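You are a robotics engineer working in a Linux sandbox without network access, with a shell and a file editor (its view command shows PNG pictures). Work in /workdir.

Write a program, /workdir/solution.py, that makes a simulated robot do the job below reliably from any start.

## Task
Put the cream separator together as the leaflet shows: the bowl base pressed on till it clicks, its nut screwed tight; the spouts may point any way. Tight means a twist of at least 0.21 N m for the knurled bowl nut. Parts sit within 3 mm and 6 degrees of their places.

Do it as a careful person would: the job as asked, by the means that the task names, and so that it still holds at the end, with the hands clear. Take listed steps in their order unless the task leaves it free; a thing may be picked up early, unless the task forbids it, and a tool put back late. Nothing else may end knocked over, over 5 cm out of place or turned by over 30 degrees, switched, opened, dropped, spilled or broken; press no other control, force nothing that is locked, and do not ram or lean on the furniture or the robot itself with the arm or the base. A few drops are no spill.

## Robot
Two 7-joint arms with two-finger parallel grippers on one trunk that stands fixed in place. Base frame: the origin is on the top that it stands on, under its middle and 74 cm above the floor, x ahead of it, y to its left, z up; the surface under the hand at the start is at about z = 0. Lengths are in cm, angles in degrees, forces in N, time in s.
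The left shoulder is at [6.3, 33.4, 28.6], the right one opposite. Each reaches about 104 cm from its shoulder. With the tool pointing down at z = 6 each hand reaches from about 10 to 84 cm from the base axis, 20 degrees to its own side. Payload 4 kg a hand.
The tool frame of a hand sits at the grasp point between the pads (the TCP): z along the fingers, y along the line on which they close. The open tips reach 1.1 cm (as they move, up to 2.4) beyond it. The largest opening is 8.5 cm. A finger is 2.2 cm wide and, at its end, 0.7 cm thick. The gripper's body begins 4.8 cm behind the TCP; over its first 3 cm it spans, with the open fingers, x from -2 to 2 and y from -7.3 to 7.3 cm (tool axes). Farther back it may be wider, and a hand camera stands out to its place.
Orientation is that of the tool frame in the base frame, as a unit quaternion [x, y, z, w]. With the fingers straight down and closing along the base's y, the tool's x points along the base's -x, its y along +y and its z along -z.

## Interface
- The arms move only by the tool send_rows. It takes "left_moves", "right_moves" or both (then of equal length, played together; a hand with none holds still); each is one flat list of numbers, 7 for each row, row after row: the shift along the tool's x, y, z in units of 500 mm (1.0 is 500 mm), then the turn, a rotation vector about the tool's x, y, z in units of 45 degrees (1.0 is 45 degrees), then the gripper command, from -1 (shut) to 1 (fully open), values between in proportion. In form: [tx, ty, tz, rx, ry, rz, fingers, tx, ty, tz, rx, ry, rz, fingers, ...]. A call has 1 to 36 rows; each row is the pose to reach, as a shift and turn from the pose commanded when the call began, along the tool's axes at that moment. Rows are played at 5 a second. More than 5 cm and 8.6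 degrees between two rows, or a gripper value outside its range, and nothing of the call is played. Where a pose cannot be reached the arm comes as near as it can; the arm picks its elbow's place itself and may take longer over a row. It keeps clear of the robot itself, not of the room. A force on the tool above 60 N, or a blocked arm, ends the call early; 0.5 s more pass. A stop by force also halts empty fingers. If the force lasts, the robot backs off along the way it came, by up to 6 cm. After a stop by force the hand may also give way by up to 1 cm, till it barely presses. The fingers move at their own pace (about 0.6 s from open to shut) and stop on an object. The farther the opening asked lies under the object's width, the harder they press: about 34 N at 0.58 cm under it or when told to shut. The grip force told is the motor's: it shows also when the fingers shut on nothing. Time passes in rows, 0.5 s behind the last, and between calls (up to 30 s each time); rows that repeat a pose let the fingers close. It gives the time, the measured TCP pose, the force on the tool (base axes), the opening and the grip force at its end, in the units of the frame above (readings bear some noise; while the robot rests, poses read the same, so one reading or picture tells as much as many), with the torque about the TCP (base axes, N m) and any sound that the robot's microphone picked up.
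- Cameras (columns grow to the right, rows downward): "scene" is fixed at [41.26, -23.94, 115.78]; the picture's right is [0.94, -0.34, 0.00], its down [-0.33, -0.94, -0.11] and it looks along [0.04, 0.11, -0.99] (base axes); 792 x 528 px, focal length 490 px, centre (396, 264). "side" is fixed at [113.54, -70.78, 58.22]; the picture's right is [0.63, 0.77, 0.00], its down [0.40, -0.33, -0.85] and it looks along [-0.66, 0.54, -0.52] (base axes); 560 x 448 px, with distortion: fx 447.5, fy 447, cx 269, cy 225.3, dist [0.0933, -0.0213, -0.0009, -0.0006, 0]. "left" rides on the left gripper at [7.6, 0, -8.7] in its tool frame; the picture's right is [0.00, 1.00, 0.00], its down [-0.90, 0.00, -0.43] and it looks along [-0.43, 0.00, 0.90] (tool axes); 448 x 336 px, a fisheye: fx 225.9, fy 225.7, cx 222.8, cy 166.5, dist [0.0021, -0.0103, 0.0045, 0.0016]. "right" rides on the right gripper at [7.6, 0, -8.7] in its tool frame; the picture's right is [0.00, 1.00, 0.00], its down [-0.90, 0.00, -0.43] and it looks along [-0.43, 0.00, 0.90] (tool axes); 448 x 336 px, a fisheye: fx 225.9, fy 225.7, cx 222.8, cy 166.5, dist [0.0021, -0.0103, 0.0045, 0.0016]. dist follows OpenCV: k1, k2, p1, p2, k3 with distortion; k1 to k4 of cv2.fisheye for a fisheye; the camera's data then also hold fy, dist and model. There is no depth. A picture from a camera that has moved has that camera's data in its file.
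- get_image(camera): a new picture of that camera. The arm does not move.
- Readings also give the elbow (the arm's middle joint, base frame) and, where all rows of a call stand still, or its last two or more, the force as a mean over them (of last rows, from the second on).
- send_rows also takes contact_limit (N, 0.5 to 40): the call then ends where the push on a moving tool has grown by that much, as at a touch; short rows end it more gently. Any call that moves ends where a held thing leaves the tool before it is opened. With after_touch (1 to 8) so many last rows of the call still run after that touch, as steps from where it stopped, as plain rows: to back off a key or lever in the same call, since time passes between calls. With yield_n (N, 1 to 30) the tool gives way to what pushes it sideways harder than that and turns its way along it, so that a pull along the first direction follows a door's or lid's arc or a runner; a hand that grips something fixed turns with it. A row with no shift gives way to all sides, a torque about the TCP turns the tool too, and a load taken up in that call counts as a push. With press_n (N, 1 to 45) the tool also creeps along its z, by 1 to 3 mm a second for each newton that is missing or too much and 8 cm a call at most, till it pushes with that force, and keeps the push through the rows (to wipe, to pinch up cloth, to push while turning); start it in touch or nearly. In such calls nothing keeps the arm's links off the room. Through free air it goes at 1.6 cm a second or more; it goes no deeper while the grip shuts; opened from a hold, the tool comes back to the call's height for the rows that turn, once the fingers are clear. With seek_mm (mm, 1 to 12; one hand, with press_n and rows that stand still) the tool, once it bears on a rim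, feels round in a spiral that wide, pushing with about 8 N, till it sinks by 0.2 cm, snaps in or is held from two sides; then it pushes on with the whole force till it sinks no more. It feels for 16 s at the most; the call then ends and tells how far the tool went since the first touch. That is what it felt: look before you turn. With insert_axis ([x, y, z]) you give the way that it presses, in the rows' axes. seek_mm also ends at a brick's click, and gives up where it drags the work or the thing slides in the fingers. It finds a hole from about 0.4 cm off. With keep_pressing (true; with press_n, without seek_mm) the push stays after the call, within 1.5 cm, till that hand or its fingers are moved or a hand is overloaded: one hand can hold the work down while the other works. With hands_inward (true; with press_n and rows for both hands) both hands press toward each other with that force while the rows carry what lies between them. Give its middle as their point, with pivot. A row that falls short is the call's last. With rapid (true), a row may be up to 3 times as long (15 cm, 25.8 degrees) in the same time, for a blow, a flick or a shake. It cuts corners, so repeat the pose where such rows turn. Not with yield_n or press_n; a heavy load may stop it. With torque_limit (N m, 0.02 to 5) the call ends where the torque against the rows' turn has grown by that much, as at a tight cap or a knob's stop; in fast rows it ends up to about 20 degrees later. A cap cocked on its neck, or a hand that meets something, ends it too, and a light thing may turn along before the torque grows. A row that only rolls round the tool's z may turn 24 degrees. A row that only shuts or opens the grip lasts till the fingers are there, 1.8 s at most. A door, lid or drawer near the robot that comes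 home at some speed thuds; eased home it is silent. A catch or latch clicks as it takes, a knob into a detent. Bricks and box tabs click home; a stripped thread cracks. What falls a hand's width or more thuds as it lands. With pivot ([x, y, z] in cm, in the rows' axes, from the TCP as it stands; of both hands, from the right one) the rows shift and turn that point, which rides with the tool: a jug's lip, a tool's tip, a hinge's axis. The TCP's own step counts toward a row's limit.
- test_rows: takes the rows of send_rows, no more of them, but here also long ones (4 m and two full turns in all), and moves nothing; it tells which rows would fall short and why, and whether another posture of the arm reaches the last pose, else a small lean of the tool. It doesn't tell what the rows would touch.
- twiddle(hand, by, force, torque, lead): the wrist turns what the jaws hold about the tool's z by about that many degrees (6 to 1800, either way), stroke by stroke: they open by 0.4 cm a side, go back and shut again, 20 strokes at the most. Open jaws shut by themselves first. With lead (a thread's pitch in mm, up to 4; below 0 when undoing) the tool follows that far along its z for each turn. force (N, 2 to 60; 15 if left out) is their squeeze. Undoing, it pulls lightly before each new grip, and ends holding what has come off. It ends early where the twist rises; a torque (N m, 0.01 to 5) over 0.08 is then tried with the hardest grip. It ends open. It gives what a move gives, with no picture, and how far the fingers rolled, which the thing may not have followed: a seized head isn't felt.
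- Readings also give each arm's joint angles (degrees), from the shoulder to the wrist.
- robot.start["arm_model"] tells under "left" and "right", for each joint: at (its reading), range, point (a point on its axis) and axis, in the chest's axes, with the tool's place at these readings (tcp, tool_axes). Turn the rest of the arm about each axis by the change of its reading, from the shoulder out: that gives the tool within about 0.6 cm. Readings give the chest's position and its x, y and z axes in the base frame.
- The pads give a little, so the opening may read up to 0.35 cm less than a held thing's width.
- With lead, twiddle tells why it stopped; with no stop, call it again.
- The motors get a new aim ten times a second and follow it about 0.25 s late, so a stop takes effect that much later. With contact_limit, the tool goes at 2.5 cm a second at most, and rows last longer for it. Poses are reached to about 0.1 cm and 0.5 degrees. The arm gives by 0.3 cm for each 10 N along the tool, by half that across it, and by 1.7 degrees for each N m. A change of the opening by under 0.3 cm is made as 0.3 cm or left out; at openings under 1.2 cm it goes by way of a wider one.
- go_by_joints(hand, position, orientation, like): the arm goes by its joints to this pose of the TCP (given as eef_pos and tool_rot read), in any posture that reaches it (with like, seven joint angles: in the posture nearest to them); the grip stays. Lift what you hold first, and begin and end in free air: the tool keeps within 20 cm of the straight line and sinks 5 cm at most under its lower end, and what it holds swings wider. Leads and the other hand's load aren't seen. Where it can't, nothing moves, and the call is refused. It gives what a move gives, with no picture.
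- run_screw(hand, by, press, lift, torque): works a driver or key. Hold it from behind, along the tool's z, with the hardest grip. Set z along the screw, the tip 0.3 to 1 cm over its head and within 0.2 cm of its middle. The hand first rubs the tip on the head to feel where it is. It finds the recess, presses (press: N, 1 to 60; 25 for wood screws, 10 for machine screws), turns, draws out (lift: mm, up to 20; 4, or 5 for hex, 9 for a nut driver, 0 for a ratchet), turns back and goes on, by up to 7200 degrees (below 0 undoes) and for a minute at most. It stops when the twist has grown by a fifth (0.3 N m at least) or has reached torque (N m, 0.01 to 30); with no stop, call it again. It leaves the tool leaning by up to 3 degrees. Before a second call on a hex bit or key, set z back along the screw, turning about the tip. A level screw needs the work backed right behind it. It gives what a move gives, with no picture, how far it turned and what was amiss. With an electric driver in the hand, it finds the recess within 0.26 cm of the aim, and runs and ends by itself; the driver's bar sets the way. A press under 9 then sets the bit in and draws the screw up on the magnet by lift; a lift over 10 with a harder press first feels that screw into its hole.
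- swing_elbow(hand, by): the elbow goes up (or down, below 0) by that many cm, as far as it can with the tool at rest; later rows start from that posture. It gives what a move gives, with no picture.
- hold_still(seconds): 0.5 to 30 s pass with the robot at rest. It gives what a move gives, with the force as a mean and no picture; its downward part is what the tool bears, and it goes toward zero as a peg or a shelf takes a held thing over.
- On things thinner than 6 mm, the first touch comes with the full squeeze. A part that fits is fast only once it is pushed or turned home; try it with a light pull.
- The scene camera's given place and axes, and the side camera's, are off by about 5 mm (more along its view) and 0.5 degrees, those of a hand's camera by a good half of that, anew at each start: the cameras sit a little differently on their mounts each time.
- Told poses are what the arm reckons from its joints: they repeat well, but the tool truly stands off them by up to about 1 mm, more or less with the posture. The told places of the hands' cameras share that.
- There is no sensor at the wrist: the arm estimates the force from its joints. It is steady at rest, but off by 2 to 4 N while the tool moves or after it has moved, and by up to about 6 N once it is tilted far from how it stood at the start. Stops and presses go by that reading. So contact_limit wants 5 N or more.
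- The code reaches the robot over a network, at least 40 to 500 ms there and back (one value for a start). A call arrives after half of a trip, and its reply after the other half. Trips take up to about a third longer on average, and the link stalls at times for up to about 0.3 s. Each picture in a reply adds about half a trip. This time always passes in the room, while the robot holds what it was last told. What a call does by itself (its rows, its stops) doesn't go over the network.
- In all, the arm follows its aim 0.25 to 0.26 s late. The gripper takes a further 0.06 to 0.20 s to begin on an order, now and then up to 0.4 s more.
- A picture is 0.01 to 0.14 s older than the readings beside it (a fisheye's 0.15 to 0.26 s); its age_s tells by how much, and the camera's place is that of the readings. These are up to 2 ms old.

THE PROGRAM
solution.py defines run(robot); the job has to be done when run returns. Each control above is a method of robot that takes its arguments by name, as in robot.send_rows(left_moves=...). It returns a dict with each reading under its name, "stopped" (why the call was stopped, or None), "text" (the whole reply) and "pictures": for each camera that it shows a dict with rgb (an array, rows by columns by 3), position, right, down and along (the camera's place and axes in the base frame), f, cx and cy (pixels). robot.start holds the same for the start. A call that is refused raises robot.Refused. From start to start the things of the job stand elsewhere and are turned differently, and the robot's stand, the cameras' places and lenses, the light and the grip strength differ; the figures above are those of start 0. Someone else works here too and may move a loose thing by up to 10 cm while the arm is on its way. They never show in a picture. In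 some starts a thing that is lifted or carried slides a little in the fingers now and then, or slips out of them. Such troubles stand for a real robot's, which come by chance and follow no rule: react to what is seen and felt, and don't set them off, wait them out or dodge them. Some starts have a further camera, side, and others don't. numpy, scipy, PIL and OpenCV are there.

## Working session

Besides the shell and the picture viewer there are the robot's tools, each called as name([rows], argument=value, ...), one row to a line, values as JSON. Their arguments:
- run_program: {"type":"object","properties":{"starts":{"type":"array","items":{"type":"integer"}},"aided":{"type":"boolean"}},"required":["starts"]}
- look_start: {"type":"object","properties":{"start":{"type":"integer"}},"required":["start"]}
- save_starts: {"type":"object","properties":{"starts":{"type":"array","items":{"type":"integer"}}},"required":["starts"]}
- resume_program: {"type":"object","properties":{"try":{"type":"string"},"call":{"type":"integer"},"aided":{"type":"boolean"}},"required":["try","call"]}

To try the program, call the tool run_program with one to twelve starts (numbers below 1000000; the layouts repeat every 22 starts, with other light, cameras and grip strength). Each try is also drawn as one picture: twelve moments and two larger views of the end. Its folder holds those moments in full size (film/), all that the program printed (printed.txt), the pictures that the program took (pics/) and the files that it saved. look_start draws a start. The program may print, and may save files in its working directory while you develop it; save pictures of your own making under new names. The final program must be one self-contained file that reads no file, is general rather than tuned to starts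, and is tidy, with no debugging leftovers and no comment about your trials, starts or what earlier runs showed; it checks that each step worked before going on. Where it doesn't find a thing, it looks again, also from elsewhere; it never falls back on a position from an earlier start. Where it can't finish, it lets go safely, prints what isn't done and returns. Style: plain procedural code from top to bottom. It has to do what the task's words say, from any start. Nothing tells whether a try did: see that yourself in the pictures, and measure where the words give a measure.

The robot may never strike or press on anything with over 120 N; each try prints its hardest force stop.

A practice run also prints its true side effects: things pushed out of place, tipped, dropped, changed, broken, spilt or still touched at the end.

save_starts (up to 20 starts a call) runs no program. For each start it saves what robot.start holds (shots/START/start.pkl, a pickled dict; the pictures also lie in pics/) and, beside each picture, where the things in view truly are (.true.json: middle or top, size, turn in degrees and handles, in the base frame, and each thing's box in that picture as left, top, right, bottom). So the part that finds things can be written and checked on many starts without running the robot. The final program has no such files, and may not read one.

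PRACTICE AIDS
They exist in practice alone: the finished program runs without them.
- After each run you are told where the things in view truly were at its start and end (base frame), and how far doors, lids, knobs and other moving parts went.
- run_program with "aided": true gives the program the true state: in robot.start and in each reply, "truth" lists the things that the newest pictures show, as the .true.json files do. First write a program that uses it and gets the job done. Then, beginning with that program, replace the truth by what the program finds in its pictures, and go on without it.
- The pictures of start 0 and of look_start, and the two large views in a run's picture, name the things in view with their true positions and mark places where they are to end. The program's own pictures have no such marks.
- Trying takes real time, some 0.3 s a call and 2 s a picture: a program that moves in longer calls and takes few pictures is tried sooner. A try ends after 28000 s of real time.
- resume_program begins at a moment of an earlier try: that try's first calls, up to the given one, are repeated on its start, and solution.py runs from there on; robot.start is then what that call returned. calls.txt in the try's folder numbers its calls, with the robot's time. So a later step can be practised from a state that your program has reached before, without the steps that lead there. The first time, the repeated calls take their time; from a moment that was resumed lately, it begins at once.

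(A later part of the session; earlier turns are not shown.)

run_program(starts=[160,161,162,163,164,165,166,167,168,169])

```text
start 160: the program ran to its end; ended at 866 s after 435 calls; force stops 0; side effects: none; picture: runs/028_start160/film.png
truly, at the start (base frame, cm): bowl distributor middle [30.2, -49.6, 3.0], turned 78.0 degrees; bowl disc middle [49.3, -62.8, 3.5], turned 90.0 degrees; bowl disc middle [49.3, -55.3, 3.5], turned 90.0 degrees; bowl disc middle [49.3, -47.8, 3.5], turned 90.0 degrees; bowl disc middle [49.3, -40.3, 3.5], turned 90.0 degrees; bowl disc middle [41.7, -62.8, 3.5], turned 90.0 degrees; bowl disc middle [41.7, -55.3, 3.5], turned 90.0 degrees; bowl disc middle [41.7, -47.8, 3.5], turned 90.0 degrees; necked disc middle [32.4, -59.2, 1.7], turned 99.0 degrees; bowl hood middle [29.3, -67.9, 3.9], turned 96.0 degrees; skim milk spout middle [48.9, -13.3, 3.7], turned -104.0 degrees; cream spout middle [47.9, 11.0, 2.4], turned -86.0 degrees; float chamber middle [22.9, -13.9, 1.7], turned 116.0 degrees; milk float middle [47.1, -30.7, 1.2], turned 82.0 degrees; milk tank middle [30.7, 12.0, 3.6], turned 91.0 degrees; tap plug middle [41.7, -40.3, 5.1], turned 90.0 degrees
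truly, at the end (base frame, cm): bowl distributor middle [36.0, -25.0, 10.7], turned 127.0 degrees; bowl disc middle [36.0, -25.1, 11.8], turned 139.0 degrees; bowl disc middle [36.0, -25.0, 10.8], turned 163.0 degrees; bowl disc middle [36.0, -25.0, 9.8], turned 170.0 degrees; bowl disc middle [36.0, -25.0, 8.8], turned 162.0 degrees; bowl disc middle [36.0, -25.0, 11.3], turned 151.0 degrees; bowl disc middle [36.0, -25.0, 10.3], turned 60.0 degrees; bowl disc middle [36.0, -25.0, 9.3], turned 62.0 degrees; necked disc middle [36.0, -25.1, 13.0], turned 174.0 degrees; bowl hood middle [36.0, -25.1, 11.6], turned 167.0 degrees; skim milk spout middle [34.1, -27.4, 9.3], turned -127.0 degrees; cream spout middle [34.1, -27.3, 14.8], turned -129.0 degrees; float chamber middle [36.0, -24.9, 18.3], turned 84.0 degrees; milk float middle [36.1, -25.0, 18.7], turned 94.0 degrees; milk tank middle [36.0, -25.0, 23.0], turned 38.0 degrees; tap plug middle [36.0, -25.1, 24.1], turned 131.0 degrees
The separator is put together.

start 161: the program ran to its end; ended at 960 s after 435 calls; force stops 0; side effects: none; picture: runs/028_start161/film.png
truly, at the start (base frame, cm): bowl distributor middle [33.3, -53.2, 3.0], turned 93.0 degrees; bowl disc middle [54.3, -67.7, 3.5], turned 90.0 degrees; bowl disc middle [54.3, -60.2, 3.5], turned 90.0 degrees; bowl disc middle [54.3, -52.7, 3.5], turned 90.0 degrees; bowl disc middle [54.3, -45.2, 3.5], turned 90.0 degrees; bowl disc middle [46.7, -67.7, 3.5], turned 90.0 degrees; bowl disc middle [46.7, -60.2, 3.5], turned 90.0 degrees; bowl disc middle [46.7, -52.7, 3.5], turned 90.0 degrees; necked disc middle [33.2, -64.2, 1.7], turned 77.0 degrees; bowl hood middle [37.3, -73.6, 3.9], turned 111.0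 degrees; skim milk spout middle [54.5, -18.0, 3.7], turned -94.0 degrees; cream spout middle [53.4, 7.5, 2.4], turned -89.0 degrees; float chamber middle [34.6, -11.4, 1.7], turned 84.0 degrees; milk float middle [52.3, -36.2, 1.2], turned 70.0 degrees; milk tank middle [34.9, 8.1, 3.6], turned 112.0 degrees; tap plug middle [46.7, -45.2, 5.1], turned 90.0 degrees
truly, at the end (base frame, cm): bowl distributor middle [41.0, -30.0, 10.7], turned 135.0 degrees; bowl disc middle [41.1, -30.0, 11.8], turned 135.0 degrees; bowl disc middle [41.1, -30.0, 10.8], turned 140.0 degrees; bowl disc middle [41.0, -30.0, 9.8], turned 139.0 degrees; bowl disc middle [41.0, -30.0, 8.8], turned 143.0 degrees; bowl disc middle [41.1, -30.0, 11.3], turned 140.0 degrees; bowl disc middle [41.1, -30.0, 10.3], turned 139.0 degrees; bowl disc middle [41.0, -30.0, 9.3], turned 54.0 degrees; necked disc middle [41.1, -30.0, 13.0], turned 131.0 degrees; bowl hood middle [41.1, -30.0, 11.6], turned 169.0 degrees; skim milk spout middle [39.1, -32.4, 9.3], turned -128.0 degrees; cream spout middle [39.2, -32.5, 14.8], turned -125.0 degrees; float chamber middle [40.9, -30.0, 18.3], turned 38.0 degrees; milk float middle [41.0, -30.0, 18.7], turned 79.0 degrees; milk tank middle [41.0, -30.0, 23.0], turned 63.0 degrees; tap plug middle [41.0, -30.0, 24.1], turned 112.0 degrees
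The separator is put together.

start 162: the program ran to its end; ended at 879 s after 436 calls; force stops 0; side effects: none; picture: runs/028_start162/film.png
truly, at the start (base frame, cm): bowl distributor middle [32.0, -54.7, 3.0], turned 87.0 degrees; bowl disc middle [54.3, -67.7, 3.5], turned 90.0 degrees; bowl disc middle [54.3, -60.2, 3.5], turned 90.0 degrees; bowl disc middle [54.3, -52.7, 3.5], turned 90.0 degrees; bowl disc middle [54.3, -45.2, 3.5], turned 90.0 degrees; bowl disc middle [46.7, -67.7, 3.5], turned 90.0 degrees; bowl disc middle [46.7, -60.2, 3.5], turned 90.0 degrees; bowl disc middle [46.7, -52.7, 3.5], turned 90.0 degrees; necked disc middle [36.5, -62.6, 1.7], turned 73.0 degrees; bowl hood middle [34.8, -72.6, 3.9], turned 58.0 degrees; skim milk spout middle [53.3, -18.5, 3.7], turned -91.0 degrees; cream spout middle [50.6, 9.0, 2.4], turned -93.0 degrees; float chamber middle [31.8, -18.3, 1.7], turned 118.0 degrees; milk float middle [51.7, -37.0, 1.2], turned 87.0 degrees; milk tank middle [30.1, 8.2, 3.6], turned 78.0 degrees; tap plug middle [46.7, -45.2, 5.1], turned 90.0 degrees
truly, at the end (base frame, cm): bowl distributor middle [41.0, -30.0, 10.7], turned 132.0 degrees; bowl disc middle [41.1, -30.1, 11.8], turned 133.0 degrees; bowl disc middle [41.0, -30.1, 10.8], turned 156.0 degrees; bowl disc middle [41.0, -30.0, 9.8], turned 138.0 degrees; bowl disc middle [41.0, -30.0, 8.8], turned 53.0 degrees; bowl disc middle [41.0, -30.1, 11.3], turned 139.0 degrees; bowl disc middle [41.0, -30.1, 10.3], turned 48.0 degrees; bowl disc middle [41.0, -30.0, 9.3], turned 139.0 degrees; necked disc middle [41.1, -30.1, 13.0], turned 122.0 degrees; bowl hood middle [41.0, -30.1, 11.6], turned 114.0 degrees; skim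 milk spout middle [39.1, -32.4, 9.3], turned -128.0 degrees; cream spout middle [38.9, -32.2, 14.8], turned -132.0 degrees; float chamber middle [41.0, -29.9, 18.3], turned 78.0 degrees; milk float middle [41.1, -30.0, 18.7], turned 97.0 degrees; milk tank middle [41.0, -30.0, 23.0], turned 28.0 degrees; tap plug middle [41.0, -30.0, 24.1], turned 112.0 degrees
The separator is put together.

start 163: the program ran to its end; ended at 1207 s after 462 calls; force stops 0; side effects: none; picture: runs/028_start163/film.png
truly, at the start (base frame, cm): bowl distributor middle [37.5, -35.2, 3.0], turned 101.0 degrees; bowl disc middle [79.2, -30.7, 3.5], turned 135.0 degrees; bowl disc middle [73.9, -25.4, 3.5], turned 135.0 degrees; bowl disc middle [68.6, -20.1, 3.5], turned 135.0 degrees; bowl disc middle [63.3, -14.8, 3.5], turned 135.0 degrees; bowl disc middle [73.9, -36.1, 3.5], turned 135.0 degrees; bowl disc middle [68.6, -30.8, 3.5], turned 135.0 degrees; bowl disc middle [63.3, -25.5, 3.5], turned 135.0 degrees; necked disc middle [45.5, -45.1, 1.7], turned 165.0 degrees; bowl hood middle [70.0, -48.7, 3.9], turned 146.0 degrees; skim milk spout middle [44.0, 3.9, 3.7], turned -43.0 degrees; cream spout middle [31.4, 18.9, 2.4], turned -45.0 degrees; float chamber middle [29.2, -4.1, 1.7], turned 124.0 degrees; milk float middle [53.6, -8.8, 1.2], turned 148.0 degrees; milk tank middle [15.3, 7.4, 3.6], turned 128.0 degrees; tap plug middle [57.9, -20.2, 5.1], turned 135.0 degrees
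truly, at the end (base frame, cm): bowl distributor middle [43.2, -13.5, 10.7], turned 133.0 degrees; bowl disc middle [43.2, -13.5, 11.8], turned 162.0 degrees; bowl disc middle [43.2, -13.5, 10.8], turned 166.0 degrees; bowl disc middle [43.2, -13.5, 9.8], turned 160.0 degrees; bowl disc middle [43.2, -13.5, 8.8], turned 166.0 degrees; bowl disc middle [43.2, -13.5, 11.3], turned 162.0 degrees; bowl disc middle [43.2, -13.5, 10.3], turned 166.0 degrees; bowl disc middle [43.2, -13.5, 9.3], turned 160.0 degrees; necked disc middle [43.2, -13.5, 13.0], turned -152.0 degrees; bowl hood middle [43.2, -13.5, 11.6], turned -172.0 degrees; skim milk spout middle [43.5, -16.5, 9.3], turned -82.0 degrees; cream spout middle [41.9, -16.2, 14.8], turned -110.0 degrees; float chamber middle [43.0, -13.2, 18.3], turned 60.0 degrees; milk float middle [45.4, -12.9, 19.3], turned 153.0 degrees; milk tank middle [15.3, 7.4, 3.6], turned 128.0 degrees; tap plug middle [57.9, -20.2, 5.1], turned 135.0 degrees
Not done, still to be fitted: float, tank, tap plug

start 164: the program ran to its end; ended at 976 s after 433 calls; force stops 0; side effects: none; picture: runs/028_start164/film.png
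truly, at the start (base frame, cm): bowl distributor middle [33.1, -49.9, 3.0], turned 76.0 degrees; bowl disc middle [49.3, -62.8, 3.5], turned 90.0 degrees; bowl disc middle [49.3, -55.3, 3.5], turned 90.0 degrees; bowl disc middle [49.3, -47.8, 3.5], turned 90.0 degrees; bowl disc middle [49.3, -40.3, 3.5], turned 90.0 degrees; bowl disc middle [41.7, -62.8, 3.5], turned 90.0 degrees; bowl disc middle [41.7, -55.3, 3.5], turned 90.0 degrees; bowl disc middle [41.7, -47.8, 3.5], turned 90.0 degrees; necked disc middle [30.8, -59.1, 1.7], turned 88.0 degrees; bowl hood middle [31.7, -70.9, 3.9], turned 60.0 degrees; skim milk spout middle [47.7, -12.1, 3.7], turned -96.0 degrees; cream spout middle [48.3, 12.5, 2.4], turned -95.0 degrees; float chamber middle [20.9, -10.7, 1.7], turned 65.0 degrees; milk float middle [46.2, -31.0, 1.2], turned 90.0 degrees; milk tank middle [24.4, 13.0, 3.6], turned 110.0 degrees; tap plug middle [41.7, -40.3, 5.1], turned 90.0 degrees
truly, at the end (base frame, cm): bowl distributor middle [36.0, -25.0, 10.7], turned 123.0 degrees; bowl disc middle [36.0, -24.9, 11.8], turned 142.0 degrees; bowl disc middle [36.0, -25.0, 10.8], turned 162.0 degrees; bowl disc middle [36.0, -25.0, 9.8], turned 142.0 degrees; bowl disc middle [36.1, -25.0, 8.8], turned 152.0 degrees; bowl disc middle [36.0, -25.0, 11.3], turned 149.0 degrees; bowl disc middle [36.0, -25.0, 10.3], turned 150.0 degrees; bowl disc middle [36.1, -25.0, 9.3], turned 152.0 degrees; necked disc middle [36.1, -24.9, 13.0], turned 150.0 degrees; bowl hood middle [36.0, -24.9, 11.6], turned 131.0 degrees; skim milk spout middle [33.9, -27.3, 9.3], turned -131.0 degrees; cream spout middle [34.0, -27.4, 14.8], turned -127.0 degrees; float chamber middle [35.9, -25.0, 18.3], turned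 10.0 degrees; milk float middle [36.0, -25.1, 18.7], turned 102.0 degrees; milk tank middle [35.9, -25.1, 23.0], turned 57.0 degrees; tap plug middle [35.9, -25.1, 24.1], turned 117.0 degrees
The separator is put together.

start 165: the program ran to its end; ended at 1079 s after 434 calls; force stops 0; side effects: none; picture: runs/028_start165/film.png
truly, at the start (base frame, cm): bowl distributor middle [17.1, -47.6, 3.0], turned 113.0 degrees; bowl disc middle [44.3, -67.8, 3.5], turned 90.0 degrees; bowl disc middle [44.3, -60.3, 3.5], turned 90.0 degrees; bowl disc middle [44.3, -52.8, 3.5], turned 90.0 degrees; bowl disc middle [44.3, -45.3, 3.5], turned 90.0 degrees; bowl disc middle [36.7, -67.8, 3.5], turned 90.0 degrees; bowl disc middle [36.7, -60.3, 3.5], turned 90.0 degrees; bowl disc middle [36.7, -52.8, 3.5], turned 90.0 degrees; necked disc middle [24.0, -60.2, 1.7], turned 118.0 degrees; bowl hood middle [28.3, -75.8, 3.9], turned 95.0 degrees; skim milk spout middle [43.6, -19.5, 3.7], turned -102.0 degrees; cream spout middle [38.7, 4.9, 2.4], turned -73.0 degrees; float chamber middle [16.6, -12.3, 1.7], turned 114.0 degrees; milk float middle [41.8, -37.0, 1.2], turned 95.0 degrees; milk tank middle [18.3, 6.4, 3.6], turned 91.0 degrees; tap plug middle [36.7, -45.3, 5.1], turned 90.0 degrees
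truly, at the end (base frame, cm): bowl distributor middle [31.0, -30.0, 10.7], turned 174.0 degrees; bowl disc middle [31.0, -30.0, 11.8], turned 147.0 degrees; bowl disc middle [31.0, -30.0, 10.8], turned 145.0 degrees; bowl disc middle [31.0, -30.0, 9.8], turned 152.0 degrees; bowl disc middle [31.0, -30.0, 8.8], turned 139.0 degrees; bowl disc middle [31.0, -30.0, 11.3], turned 132.0 degrees; bowl disc middle [31.0, -30.0, 10.3], turned 145.0 degrees; bowl disc middle [31.0, -30.0, 9.3], turned 138.0 degrees; necked disc middle [31.0, -30.0, 13.0], turned -178.0 degrees; bowl hood middle [31.0, -30.0, 11.6], turned 165.0 degrees; skim milk spout middle [29.1, -32.4, 9.3], turned -130.0 degrees; cream spout middle [29.2, -32.5, 14.8], turned -129.0 degrees; float chamber middle [31.1, -29.9, 18.3], turned 87.0 degrees; milk float middle [31.0, -30.0, 18.7], turned 108.0 degrees; milk tank middle [31.0, -30.0, 23.0], turned 31.0 degrees; tap plug middle [31.0, -30.0, 24.1], turned 118.0 degrees
The separator is put together.

start 166: the program ran to its end; ended at 951 s after 438 calls; force stops 0; side effects: none; picture: runs/028_start166/film.png
truly, at the start (base frame, cm): bowl distributor middle [43.9, -35.5, 3.0], turned 126.0 degrees; bowl disc middle [75.7, -27.2, 3.5], turned 135.0 degrees; bowl disc middle [70.4, -21.9, 3.5], turned 135.0 degrees; bowl disc middle [65.1, -16.6, 3.5], turned 135.0 degrees; bowl disc middle [59.8, -11.3, 3.5], turned 135.0 degrees; bowl disc middle [70.3, -32.6, 3.5], turned 135.0 degrees; bowl disc middle [65.0, -27.3, 3.5], turned 135.0 degrees; bowl disc middle [59.7, -22.0, 3.5], turned 135.0 degrees; necked disc middle [53.9, -39.2, 1.7], turned 126.0 degrees; bowl hood middle [67.0, -43.7, 3.9],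 turned 121.0 degrees; skim milk spout middle [42.1, 7.9, 3.7], turned -53.0 degrees; cream spout middle [22.7, 25.5, 2.4], turned -44.0 degrees; float chamber middle [17.0, -7.7, 1.7], turned 122.0 degrees; milk float middle [51.1, -5.8, 1.2], turned 117.0 degrees; milk tank middle [10.2, 13.5, 3.6], turned 139.0 degrees; tap plug middle [54.4, -16.7, 5.1], turned 135.0 degrees
truly, at the end (base frame, cm): bowl distributor middle [39.6, -9.9, 10.7], turned 165.0 degrees; bowl disc middle [39.6, -9.8, 11.8], turned 170.0 degrees; bowl disc middle [39.6, -9.8, 10.8], turned 169.0 degrees; bowl disc middle [39.6, -9.9, 9.8], turned 174.0 degrees; bowl disc middle [39.6, -9.9, 8.8], turned 174.0 degrees; bowl disc middle [39.6, -9.8, 11.3], turned 170.0 degrees; bowl disc middle [39.6, -9.9, 10.3], turned 169.0 degrees; bowl disc middle [39.6, -9.9, 9.3], turned 169.0 degrees; necked disc middle [39.6, -9.8, 13.0], turned 168.0 degrees; bowl hood middle [39.6, -9.9, 11.6], turned 166.0 degrees; skim milk spout middle [40.1, -12.9, 9.3], turned -81.0 degrees; cream spout middle [40.1, -13.0, 14.8], turned -82.0 degrees; float chamber middle [39.6, -9.9, 18.3], turned 144.0 degrees; milk float middle [39.5, -9.9, 18.7], turned 77.0 degrees; milk tank middle [39.6, -9.8, 23.0], turned 165.0 degrees; tap plug middle [39.6, -9.9, 24.1], turned 150.0 degrees
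The separator is put together.

start 167: the program ran to its end; ended at 1740 s after 466 calls; force stops 0; side effects: none; picture: runs/028_start167/film.png
truly, at the start (base frame, cm): bowl distributor middle [38.0, -53.7, 3.0], turned 77.0 degrees; bowl disc middle [54.3, -67.8, 3.5], turned 90.0 degrees; bowl disc middle [54.3, -60.3, 3.5], turned 90.0 degrees; bowl disc middle [54.3, -52.8, 3.5], turned 90.0 degrees; bowl disc middle [54.3, -45.3, 3.5], turned 90.0 degrees; bowl disc middle [46.7, -67.8, 3.5], turned 90.0 degrees; bowl disc middle [46.7, -60.3, 3.5], turned 90.0 degrees; bowl disc middle [46.7, -52.8, 3.5], turned 90.0 degrees; necked disc middle [30.9, -63.0, 1.7], turned 53.0 degrees; bowl hood middle [36.7, -76.5, 3.9], turned 113.0 degrees; skim milk spout middle [54.5, -20.5, 3.7], turned -103.0 degrees; cream spout middle [50.6, 6.3, 2.4], turned -87.0 degrees; float chamber middle [24.4, -17.2, 1.7], turned 99.0 degrees; milk float middle [50.8, -36.7, 1.2], turned 87.0 degrees; milk tank middle [27.1, 3.7, 3.6], turned 86.0 degrees; tap plug middle [46.7, -45.3, 5.1], turned 90.0 degrees
truly, at the end (base frame, cm): bowl distributor middle [41.0, -30.0, 10.7], turned 114.0 degrees; bowl disc middle [41.1, -30.0, 11.8], turned 132.0 degrees; bowl disc middle [41.1, -30.0, 10.8], turned 155.0 degrees; bowl disc middle [41.0, -30.0, 9.8], turned 137.0 degrees; bowl disc middle [41.0, -30.0, 8.8], turned 137.0 degrees; bowl disc middle [41.1, -30.0, 11.3], turned 137.0 degrees; bowl disc middle [41.0, -30.0, 10.3], turned 137.0 degrees; bowl disc middle [41.0, -30.0, 9.3], turned 47.0 degrees; necked disc middle [41.1, -30.0, 13.0], turned 109.0 degrees; bowl hood middle [41.0, -29.9, 11.6], turned 176.0 degrees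; skim milk spout middle [54.5, -20.5, 3.7], turned -103.0 degrees; cream spout middle [50.6, 6.3, 2.4], turned -87.0 degrees; float chamber middle [24.4, -17.2, 1.7], turned 99.0 degrees; milk float middle [50.8, -36.7, 1.2], turned 87.0 degrees; milk tank middle [27.1, 3.7, 3.6], turned 86.0 degrees; tap plug middle [46.7, -45.3, 5.1], turned 90.0 degrees
Not done, still to be fitted: nut, skim spout, cream spout, float chamber, float, tank, tap plug

start 168: the program ran to its end; ended at 889 s after 432 calls; force stops 0; side effects: none; picture: runs/028_start168/film.png
truly, at the start (base frame, cm): bowl distributor middle [36.1, -53.0, 3.0], turned 75.0 degrees; bowl disc middle [54.3, -67.8, 3.5], turned 90.0 degrees; bowl disc middle [54.3, -60.3, 3.5], turned 90.0 degrees; bowl disc middle [54.3, -52.8, 3.5], turned 90.0 degrees; bowl disc middle [54.3, -45.3, 3.5], turned 90.0 degrees; bowl disc middle [46.7, -67.8, 3.5], turned 90.0 degrees; bowl disc middle [46.7, -60.3, 3.5], turned 90.0 degrees; bowl disc middle [46.7, -52.8, 3.5], turned 90.0 degrees; necked disc middle [29.9, -62.6, 1.7], turned 64.0 degrees; bowl hood middle [31.6, -72.6, 3.9], turned 113.0 degrees; skim milk spout middle [52.4, -18.7, 3.7], turned -97.0 degrees; cream spout middle [46.1, 7.2, 2.4], turned -82.0 degrees; float chamber middle [36.5, -14.2, 1.7], turned 85.0 degrees; milk float middle [52.8, -33.6, 1.2], turned 72.0 degrees; milk tank middle [25.4, 5.7, 3.6], turned 118.0 degrees; tap plug middle [46.7, -45.3, 5.1], turned 90.0 degrees
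truly, at the end (base frame, cm): bowl distributor middle [41.0, -30.1, 10.7], turned 114.0 degrees; bowl disc middle [41.0, -30.1, 11.8], turned 143.0 degrees; bowl disc middle [41.0, -30.1, 10.8], turned 154.0 degrees; bowl disc middle [41.0, -30.1, 9.8], turned 142.0 degrees; bowl disc middle [41.0, -30.1, 8.8], turned 141.0 degrees; bowl disc middle [41.0, -30.1, 11.3], turned 139.0 degrees; bowl disc middle [41.0, -30.1, 10.3], turned 139.0 degrees; bowl disc middle [41.0, -30.1, 9.3], turned 141.0 degrees; necked disc middle [41.1, -30.1, 13.0], turned 119.0 degrees; bowl hood middle [41.0, -30.1, 11.6], turned 175.0 degrees; skim milk spout middle [39.4, -32.6, 9.3], turned -122.0 degrees; cream spout middle [39.3, -32.5, 14.8], turned -125.0 degrees; float chamber middle [41.1, -30.0, 18.3], turned 45.0 degrees; milk float middle [41.0, -30.1, 18.7], turned 78.0 degrees; milk tank middle [41.0, -30.1, 23.0], turned 60.0 degrees; tap plug middle [41.0, -30.1, 24.1], turned 111.0 degrees
The separator is put together.

start 169: the program ran to its end; ended at 882 s after 436 calls; force stops 0; side effects: none; picture: runs/028_start169/film.png
truly, at the start (base frame, cm): bowl distributor middle [34.8, 5.6, 3.0], turned 107.0 degrees; bowl disc middle [54.3, -7.8, 3.5], turned 90.0 degrees; bowl disc middle [54.3, -0.3, 3.5], turned 90.0 degrees; bowl disc middle [54.3, 7.2, 3.5], turned 90.0 degrees; bowl disc middle [54.3, 14.7, 3.5], turned 90.0 degrees; bowl disc middle [46.7, -7.8, 3.5], turned 90.0 degrees; bowl disc middle [46.7, -0.3, 3.5], turned 90.0 degrees; bowl disc middle [46.7, 7.2, 3.5], turned 90.0 degrees; necked disc middle [33.4, -3.4, 1.7], turned 75.0 degrees; bowl hood middle [32.1, -13.2, 3.9], turned 86.0 degrees;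 skim milk spout middle [52.1, 41.8, 3.7], turned -93.0 degrees; cream spout middle [54.1, 63.4, 2.4], turned -74.0 degrees; float chamber middle [30.1, 40.2, 1.7], turned 59.0 degrees; milk float middle [55.3, 23.1, 1.2], turned 92.0 degrees; milk tank middle [34.1, 69.4, 3.6], turned 102.0 degrees; tap plug middle [46.7, 14.7, 5.1], turned 90.0 degrees
truly, at the end (base frame, cm): bowl distributor middle [41.0, 30.0, 10.7], turned 144.0 degrees; bowl disc middle [41.0, 30.0, 11.8], turned 129.0 degrees; bowl disc middle [41.0, 30.0, 10.8], turned 131.0 degrees; bowl disc middle [41.0, 30.0, 9.8], turned 131.0 degrees; bowl disc middle [40.9, 30.0, 8.8], turned 131.0 degrees; bowl disc middle [41.0, 30.0, 11.3], turned 129.0 degrees; bowl disc middle [41.0, 30.0, 10.3], turned 131.0 degrees; bowl disc middle [40.9, 30.0, 9.3], turned 126.0 degrees; necked disc middle [41.0, 29.9, 13.0], turned 123.0 degrees; bowl hood middle [41.0, 29.9, 11.6], turned 141.0 degrees; skim milk spout middle [39.4, 27.4, 9.3], turned -122.0 degrees; cream spout middle [39.2, 27.5, 14.8], turned -125.0 degrees; float chamber middle [41.0, 30.0, 18.3], turned 53.0 degrees; milk float middle [40.9, 30.0, 18.7], turned 98.0 degrees; milk tank middle [41.0, 30.0, 23.0], turned 45.0 degrees; tap plug middle [40.9, 30.0, 24.1], turned 109.0 degrees
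The separator is put together.
```

View /workdir/runs/028_start163/film.png

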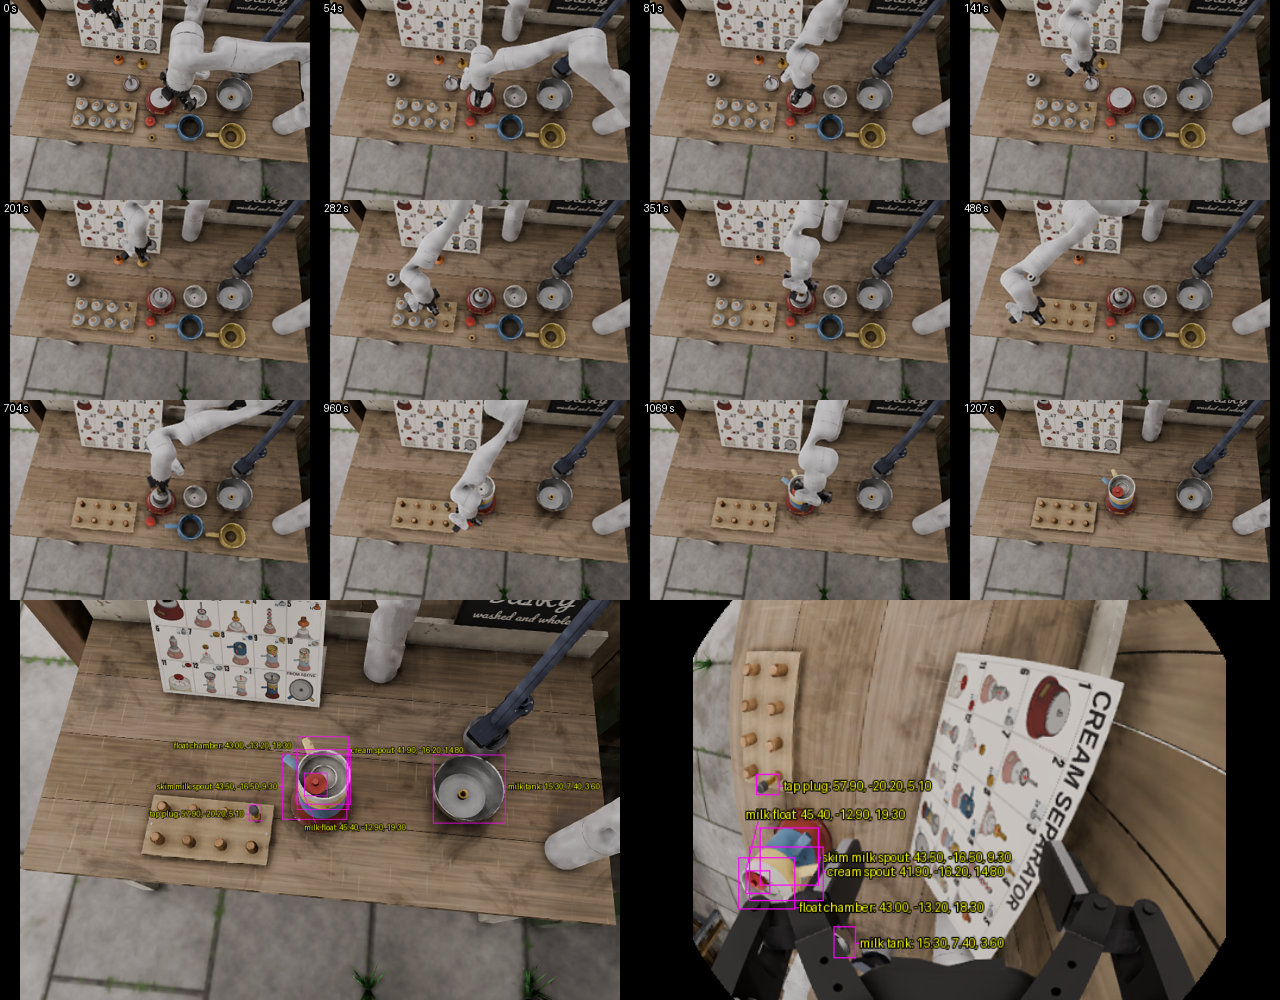

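View /workdir/runs/028_start167/film.png

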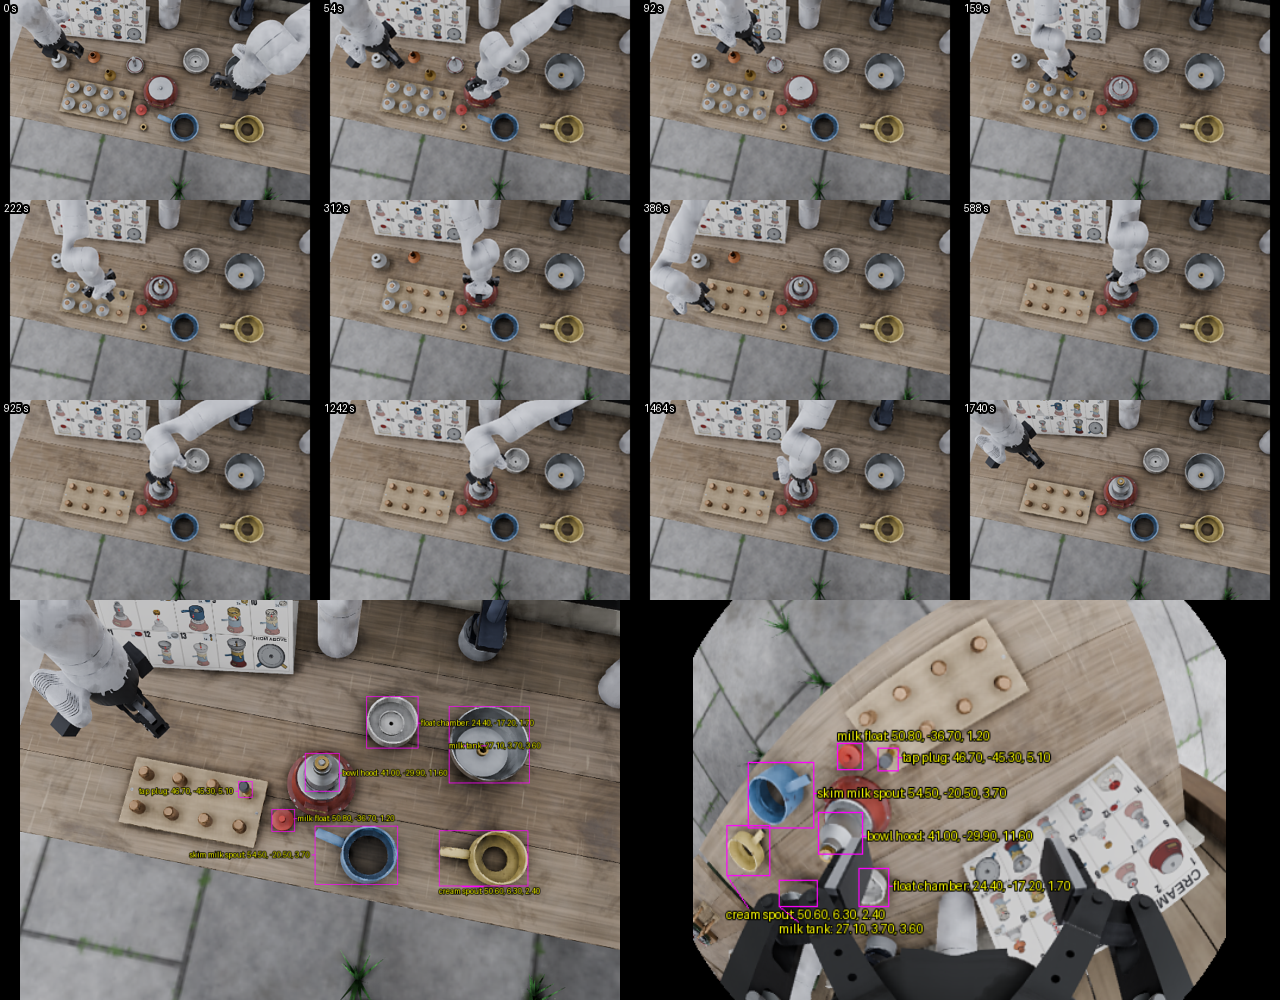

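```bash
cd /workdir; cp solution.py old/final_v2.py; ls runs/028_start163; tail -75 runs/028_start163/calls.txt | cut -c1-170; ls runs/028_start163/pics | grep png | tail -25
```

```text
calls.txt
film
film.png
pics
printed.txt
solution.py
388 987.5 s get_image
389 991.8 s send_rows
390 992.3 s get_image
391 994.8 s send_rows
392 995.3 s get_image
393 997.6 s send_rows
394 998.1 s get_image
395 1009.0 s send_rows
396 1009.5 s get_image
397 1013.5 s send_rows
398 1014.0 s get_image
399 1015.6 s send_rows
400 1017.7 s send_rows
401 1020.3 s send_rows
402 1022.3 s send_rows
403 1022.8 s get_image
404 1025.5 s send_rows
405 1026.9 s send_rows
406 1029.5 s send_rows
407 1030.1 s get_image
408 1032.6 s send_rows
409 1033.1 s get_image
410 1035.4 s send_rows
411 1036.0 s get_image
412 1046.5 s send_rows
413 1047.0 s get_image
414 1049.4 s send_rows
415 1049.9 s get_image
416 1052.2 s send_rows
417 1052.7 s get_image
418 1066.0 s send_rows
419 1066.5 s get_image
420 1069.1 s send_rows
421 1069.6 s get_image
422 1072.0 s send_rows
423 1072.5 s get_image
424 1085.0 s send_rows
425 1085.5 s get_image
426 1089.1 s send_rows
427 1089.6 s get_image
428 1092.2 s send_rows
429 1092.7 s get_image
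430 1095.2 s send_rows
431 1095.8 s get_image
432 1106.2 s send_rows
433 1106.7 s get_image
434 1109.0 s send_rows
435 1109.5 s get_image
436 1111.9 s send_rows
437 1112.4 s get_image
438 1124.2 s send_rows
439 1124.7 s get_image
440 1127.0 s send_rows
441 1127.5 s get_image
442 1129.9 s send_rows
443 1130.4 s get_image
444 1151.4 s send_rows
445 1152.0 s get_image
446 1154.5 s send_rows
447 1155.0 s get_image
448 1157.3 s send_rows
449 1157.8 s get_image
450 1169.5 s send_rows
451 1170.1 s get_image
452 1172.5 s send_rows
453 1173.0 s get_image
454 1175.2 s send_rows
455 1175.8 s get_image
456 1187.9 s send_rows
457 1188.3 s get_image
458 1190.9 s send_rows
459 1191.4 s get_image
460 1193.8 s send_rows
461 1194.4 s get_image
462 1206.6 s send_rows
462_right.png
464_right.png
466_right.png
468_right.png
471_right.png
473_right.png
475_right.png
477_right.png
479_right.png
481_right.png
483_right.png
485_right.png
487_right.png
489_right.png
492_right.png
494_right.png
496_right.png
498_right.png
500_right.png
502_right.png
504_right.png
506_right.png
509_right.png
511_right.png
513_right.png
```

```bash
cd /workdir; sed -n 345,404p runs/028_start163/calls.txt | tr '\n' ';'; echo; ls runs/028_start163/pics | grep png | tail -50 | tr '\n' ' '; echo; echo; awk '$2>520' runs/028_start167/calls.txt | tr '\n' ';' | sed 's/ s / /g; s/send_rows/rows/g; s/get_image/img/g'; echo;  ls runs/028_start167/pics | grep png | tail -70 | tr '\n' ' '; cat runs/028_start167/pics/$(ls runs/028_start167/pics | grep json | tail -1); ls tmp
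```

```text
345 909.5 s send_rows;346 910.9 s send_rows;347 911.4 s get_image;348 917.2 s send_rows;349 917.7 s get_image;350 920.2 s send_rows;351 920.7 s get_image;352 922.3 s send_rows;353 924.4 s send_rows;354 927.0 s send_rows;355 928.9 s send_rows;356 929.4 s get_image;357 931.5 s send_rows;358 935.8 s send_rows;359 936.3 s get_image;360 939.0 s send_rows;361 940.3 s send_rows;362 943.1 s send_rows;363 945.0 s send_rows;364 946.7 s send_rows;365 948.1 s send_rows;366 949.5 s send_rows;367 950.0 s get_image;368 955.9 s send_rows;369 956.4 s get_image;370 960.2 s send_rows;371 960.8 s get_image;372 962.3 s send_rows;373 963.5 s send_rows;374 966.1 s send_rows;375 967.8 s send_rows;376 968.2 s get_image;377 970.4 s send_rows;378 973.5 s send_rows;379 975.3 s send_rows;380 976.7 s send_rows;381 978.0 s send_rows;382 978.5 s get_image;383 981.2 s send_rows;384 981.7 s get_image;385 984.0 s send_rows;386 984.5 s get_image;387 987.0 s send_rows;388 987.5 s get_image;389 991.8 s send_rows;390 992.3 s get_image;391 994.8 s send_rows;392 995.3 s get_image;393 997.6 s send_rows;394 998.1 s get_image;395 1009.0 s send_rows;396 1009.5 s get_image;397 1013.5 s send_rows;398 1014.0 s get_image;399 1015.6 s send_rows;400 1017.7 s send_rows;401 1020.3 s send_rows;402 1022.3 s send_rows;403 1022.8 s get_image;404 1025.5 s send_rows;
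376_right.png 381_right.png 384_right.png 394_right.png 396_right.png 398_right.png 403_right.png 406_right.png 414_right.png 416_right.png 419_right.png 424_right.png 430_right.png 432_right.png 434_right.png 436_right.png 438_right.png 440_right.png 442_right.png 444_right.png 447_right.png 452_right.png 456_right.png 458_right.png 460_right.png 462_right.png 464_right.png 466_right.png 468_right.png 471_right.png 473_right.png 475_right.png 477_right.png 479_right.png 481_right.png 483_right.png 485_right.png 487_right.png 489_right.png 492_right.png 494_right.png 496_right.png 498_right.png 500_right.png 502_right.png 504_right.png 506_right.png 509_right.png 511_right.png 513_right.png 

306 521.3 rows;307 521.4 img;308 523.1 rows;309 524.0 rows;310 526.4 rows;311 527.5 rows;312 588.3 twiddle;313 589.7 rows;314 590.8 rows;315 591.7 rows;316 593.9 rows;317 594.1 img;318 595.8 rows;319 596.0 img;320 597.8 rows;321 597.9 img;322 616.5 rows;323 616.6 img;324 618.6 rows;325 618.7 img;326 620.5 rows;327 620.6 img;328 630.3 rows;329 630.5 img;330 632.3 rows;331 632.4 img;332 634.2 rows;333 634.3 img;334 644.1 rows;335 644.2 img;336 646.2 rows;337 646.3 img;338 648.1 rows;339 648.2 img;340 655.4 rows;341 655.6 img;342 657.4 rows;343 657.5 img;344 659.3 rows;345 659.4 img;346 677.4 rows;347 677.6 img;348 679.3 rows;349 679.5 img;350 681.2 rows;351 681.4 img;352 699.0 rows;353 699.2 img;354 700.9 rows;355 701.1 img;356 702.8 rows;357 703.0 img;358 710.5 rows;359 710.6 img;360 712.3 rows;361 712.5 img;362 713.5 rows;363 714.3 rows;364 716.6 rows;365 718.0 rows;366 718.2 img;367 780.2 twiddle;368 785.0 rows;369 785.9 rows;370 852.2 twiddle;371 856.9 rows;372 859.5 rows;373 924.9 twiddle;374 929.5 rows;375 932.2 rows;376 998.1 twiddle;377 1002.8 rows;378 1005.5 rows;379 1070.4 twiddle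;380 1075.1 rows;381 1077.7 rows;382 1143.0 twiddle;383 1147.7 rows;384 1150.3 rows;385 1151.5 rows;386 1152.6 rows;387 1153.5 rows;388 1155.2 rows;389 1155.3 img;390 1157.1 rows;391 1157.2 img;392 1159.0 rows;393 1159.2 img;394 1169.2 rows;395 1169.4 img;396 1171.0 rows;397 1171.1 img;398 1172.1 rows;399 1173.0 rows;400 1175.2 rows;401 1176.5 rows;402 1176.6 img;403 1241.8 twiddle;404 1246.5 rows;405 1249.1 rows;406 1314.3 twiddle;407 1318.9 rows;408 1321.6 rows;409 1387.0 twiddle;410 1391.6 rows;411 1394.3 rows;412 1459.6 twiddle;413 1464.3 rows;414 1466.9 rows;415 1532.2 twiddle;416 1536.9 rows;417 1539.5 rows;418 1604.8 twiddle;419 1609.4 rows;420 1612.1 rows;421 1613.3 rows;422 1614.3 rows;423 1615.2 rows;424 1616.8 rows;425 1617.0 img;426 1618.9 rows;427 1619.0 img;428 1621.0 rows;429 1621.1 img;430 1637.5 rows;431 1637.7 img;432 1639.4 rows;433 1639.6 img;434 1641.3 rows;435 1641.5 img;436 1667.0 rows;437 1667.1 img;438 1669.0 rows;439 1669.1 img;440 1670.8 rows;441 1671.0 img;442 1680.2 rows;443 1680.4 img;444 1682.2 rows;445 1682.3 img;446 1684.1 rows;447 1684.2 img;448 1696.7 rows;449 1696.8 img;450 1698.6 rows;451 1698.7 img;452 1700.5 rows;453 1700.6 img;454 1716.9 rows;455 1717.0 img;456 1718.8 rows;457 1718.9 img;458 1720.7 rows;459 1720.8 img;460 1728.5 rows;461 1728.7 img;462 1730.4 rows;463 1730.6 img;464 1732.3 rows;465 1732.5 img;466 1740.2 rows;
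272_right.png 277_right.png 281_right.png 291_right.png 293_right.png 295_right.png 301_right.png 304_right.png 315_right.png 317_right.png 319_right.png 324_right.png 328_right.png 330_right.png 332_right.png 335_right.png 337_right.png 342_right.png 345_right.png 356_right.png 358_right.png 360_right.png 362_right.png 364_right.png 367_right.png 369_right.png 371_right.png 373_right.png 375_right.png 377_right.png 379_right.png 382_right.png 384_right.png 386_right.png 388_right.png 390_right.png 392_right.png 395_right.png 397_right.png 399_right.png 401_right.png 403_right.png 408_right.png 437_right.png 439_right.png 441_right.png 443_right.png 445_right.png 450_right.png 478_right.png 480_right.png 482_right.png 484_right.png 486_right.png 488_right.png 490_right.png 492_right.png 494_right.png 496_right.png 498_right.png 500_right.png 503_right.png 505_right.png 507_right.png 509_right.png 511_right.png 513_right.png 515_right.png 517_right.png 519_right.png {"position": [50.35, -36.51, 28.77], "right": [0.0823, -0.9966, -0.0021], "down": [-0.9008, -0.0752, 0.4275], "along": [-0.4263, -0.0334, -0.904], "f": 225.9, "cx": 222.8, "cy": 166.5, "fy": 225.7, "dist": [0.0021, -0.0103, 0.0045, 0.0016], "model": "fisheye", "age_s": 0.173}a.png
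a.txt
b.txt
base_true.pkl
c.png
c2.png
c3.png
cal005.pkl
cal007.pkl
cal1.py
col.py
crop.py
det_0.pkl
det_20.pkl
e31.py
e32.py
e33.py
e34.py
e35.py
e36.py
e37.py
e38.py
e39.py
e40.py
e41.py
ed.py
final.py
lg.sh
m.png
m.py
m0.png
m1.png
m2.png
m3.png
mont.py
o1.txt
o2.txt
side.py
standing.pkl
sum.sh
t.py
t1.py
t10.py
t11.py
t12.py
t13.py
t14.py
t15.py
t16.py
t17.py
t18.py
t19.py
t2.py
t20.py
t21.py
t22.py
t3.py
t30.py
t31.py
t32.py
t33.py
t34.py
t35.py
t36.py
t37.py
t38.py
t39.py
t4.py
t5.py
t6.py
t7.py
t8.py
t9.py
truth.py
xy005.pkl
```

```bash
cd /workdir; cat tmp/mont.py; cat dev/e7.py dev/plan.py; cat tmp/lg.sh; python3 - <<'E'
from PIL import Image, ImageDraw
def mont(run, ids, out, crop=(112,60,336,260), sc=1.6, cols=4):
    ims=[]
    for i in ids:
        im=Image.open(f'/workdir/runs/{run}/pics/{i}_right.png').convert('RGB').crop(crop)
        im=im.resize((int(im.width*sc),int(im.height*sc)),Image.LANCZOS)
        ImageDraw.Draw(im).text((4,4),str(i),fill=(255,255,0)); ims.append(im)
    w,h=ims[0].size
    M=Image.new('RGB',(w*cols,h*((len(ims)+cols-1)//cols)))
    for k,im in enumerate(ims): M.paste(im,(w*(k%cols),h*(k//cols)))
    M.save(out)
mont('028_start163',[416,419,424,430,432,434,436,438,444,447,452,456],'/workdir/tmp/m0.png')
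mont('028_start167',[335,337,342,345,356,358,360,362,401,403,408,437],'/workdir/tmp/m1.png')
E
```

```text
import sys,pickle,cv2,numpy as np,glob
def mont(ims,cols,k=1):
    ims=[cv2.resize(i,None,fx=k,fy=k,interpolation=cv2.INTER_CUBIC) if k!=1 else i for i in ims]
    h=max(i.shape[0] for i in ims); w=max(i.shape[1] for i in ims)
    ims=[np.pad(i,((0,h-i.shape[0]),(0,w-i.shape[1]),(0,0))) for i in ims]
    while len(ims)%cols: ims.append(np.zeros_like(ims[0]))
    return np.vstack([np.hstack(ims[i:i+cols]) for i in range(0,len(ims),cols)])
if __name__=='__main__':
    out,cols,k=sys.argv[1],int(sys.argv[2]),float(sys.argv[3])
    ims=[]
    for f in sys.argv[4:]:
        if f.endswith('.pkl'): im=pickle.load(open(f,'rb'))['pic']['rgb'][...,::-1].copy()
        else: im=cv2.imread(f)
        cv2.putText(im,f.split('/')[-1][:-4],(4,14),0,.45,(0,255,255),1)
        ims.append(im)
    cv2.imwrite(out,mont(ims,cols,k))

# resume in the middle of an earlier try (development only)
import glob
exec(open('/workdir/dev/plan.py').read())
def run(robot):
    r, call, kinds = RESUME
    S = pickle.load(open('/workdir/shots/0/start.pkl', 'rb'))
    fs = [f for f in sorted(glob.glob('/workdir/runs/%s/v*.pkl' % r)) if int(f.split('/v')[1].split('_')[0]) <= call + 1]
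    job = dict(robot=robot, reading=robot.start, arms=robot.start.get("arm_model") or S['arm_model'], aim={}, hand=fs[-1].split('_')[-2],
               opening={hand: FULL_OPENING for hand in HANDS}, grip={}, clicked=False, balance={}, mount={})
    if 'chest position' not in job['reading']: job['reading'] = robot.hold_still(seconds=.5)
    for cam in HANDS + ('scene',):
        d = pickle.load(open([f for f in fs if '_%s_' % cam in f][-1], 'rb'))
        job['balance'][cam], job['mount'][cam] = d['balance'], d['mount']
    d = pickle.load(open([f for f in fs if f.endswith('_cal.pkl')][-1], 'rb'))
    for cam in HANDS:
        d2 = [pickle.load(open(f, 'rb')) for f in fs if '_%s_' % cam in f]
        job['mount'][cam] = d2[-1]['mount']
    job.update(stack=d['stack'], loose=d['loose']); job['ends'] = table_ends(job)
    d = pickle.load(open(fs[-1], 'rb'))
    job.update(stack=d['stack'], loose=d['loose'], centre=d['centre'], pegs=d['pegs'])
    job["aim"] = {hand: measured(job, hand) for hand in HANDS}
    DEV['job'] = job
    _try = try_fitting
    first = [True]
    def once(job, thing):
        if first: first.pop(); return False
        return _try(job, thing)
    globals()['try_fitting'] = once
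    try:
        for kind in kinds:
            mine = [t for t in job['loose'] if t['kind'] == kind]
            if first and mine: mine[0]['pose'] = mine[0]['pose'][0] + (0, 0, .6), mine[0]['pose'][1]
            print(kind, fit_part(job, kind))
    except Exception:
        import traceback; log(traceback.format_exc()); print('CRASH')
    for hand in (job["hand"], other_hand(job["hand"])): park(job, hand)
    take_view(job, 'scene')
BOWL = ['base','distributor','disc','necked disc','hood','nut']
UPPER = ['skim spout','cream spout','float chamber','float','tank','tap plug']
PLANS = {150+i: dict(drop=['base'], stop='disc', rows=r) for i, r in enumerate([(4,7),(4,7),(3,7),(5,9),(4,7),(5,9)])}
PLANS.update({156+i: dict(drop=['base','distributor','necked disc','hood'], stop='skim spout', rows=r) for i, r in enumerate([(5,12),(6,12),(4,12),(6,12)])})
#!/bin/sh
# compact log view
grep -v "^TEST\|^{'" | sed "s/array//g; s/ T \[[^]]*\]//; s/  */ /g; s/stopped in row \([0-9]*\) ([a-z]* hand): /row\1 /; s/; the commanded pose is now the measured one//" | cut -c1-${1:-190}
```

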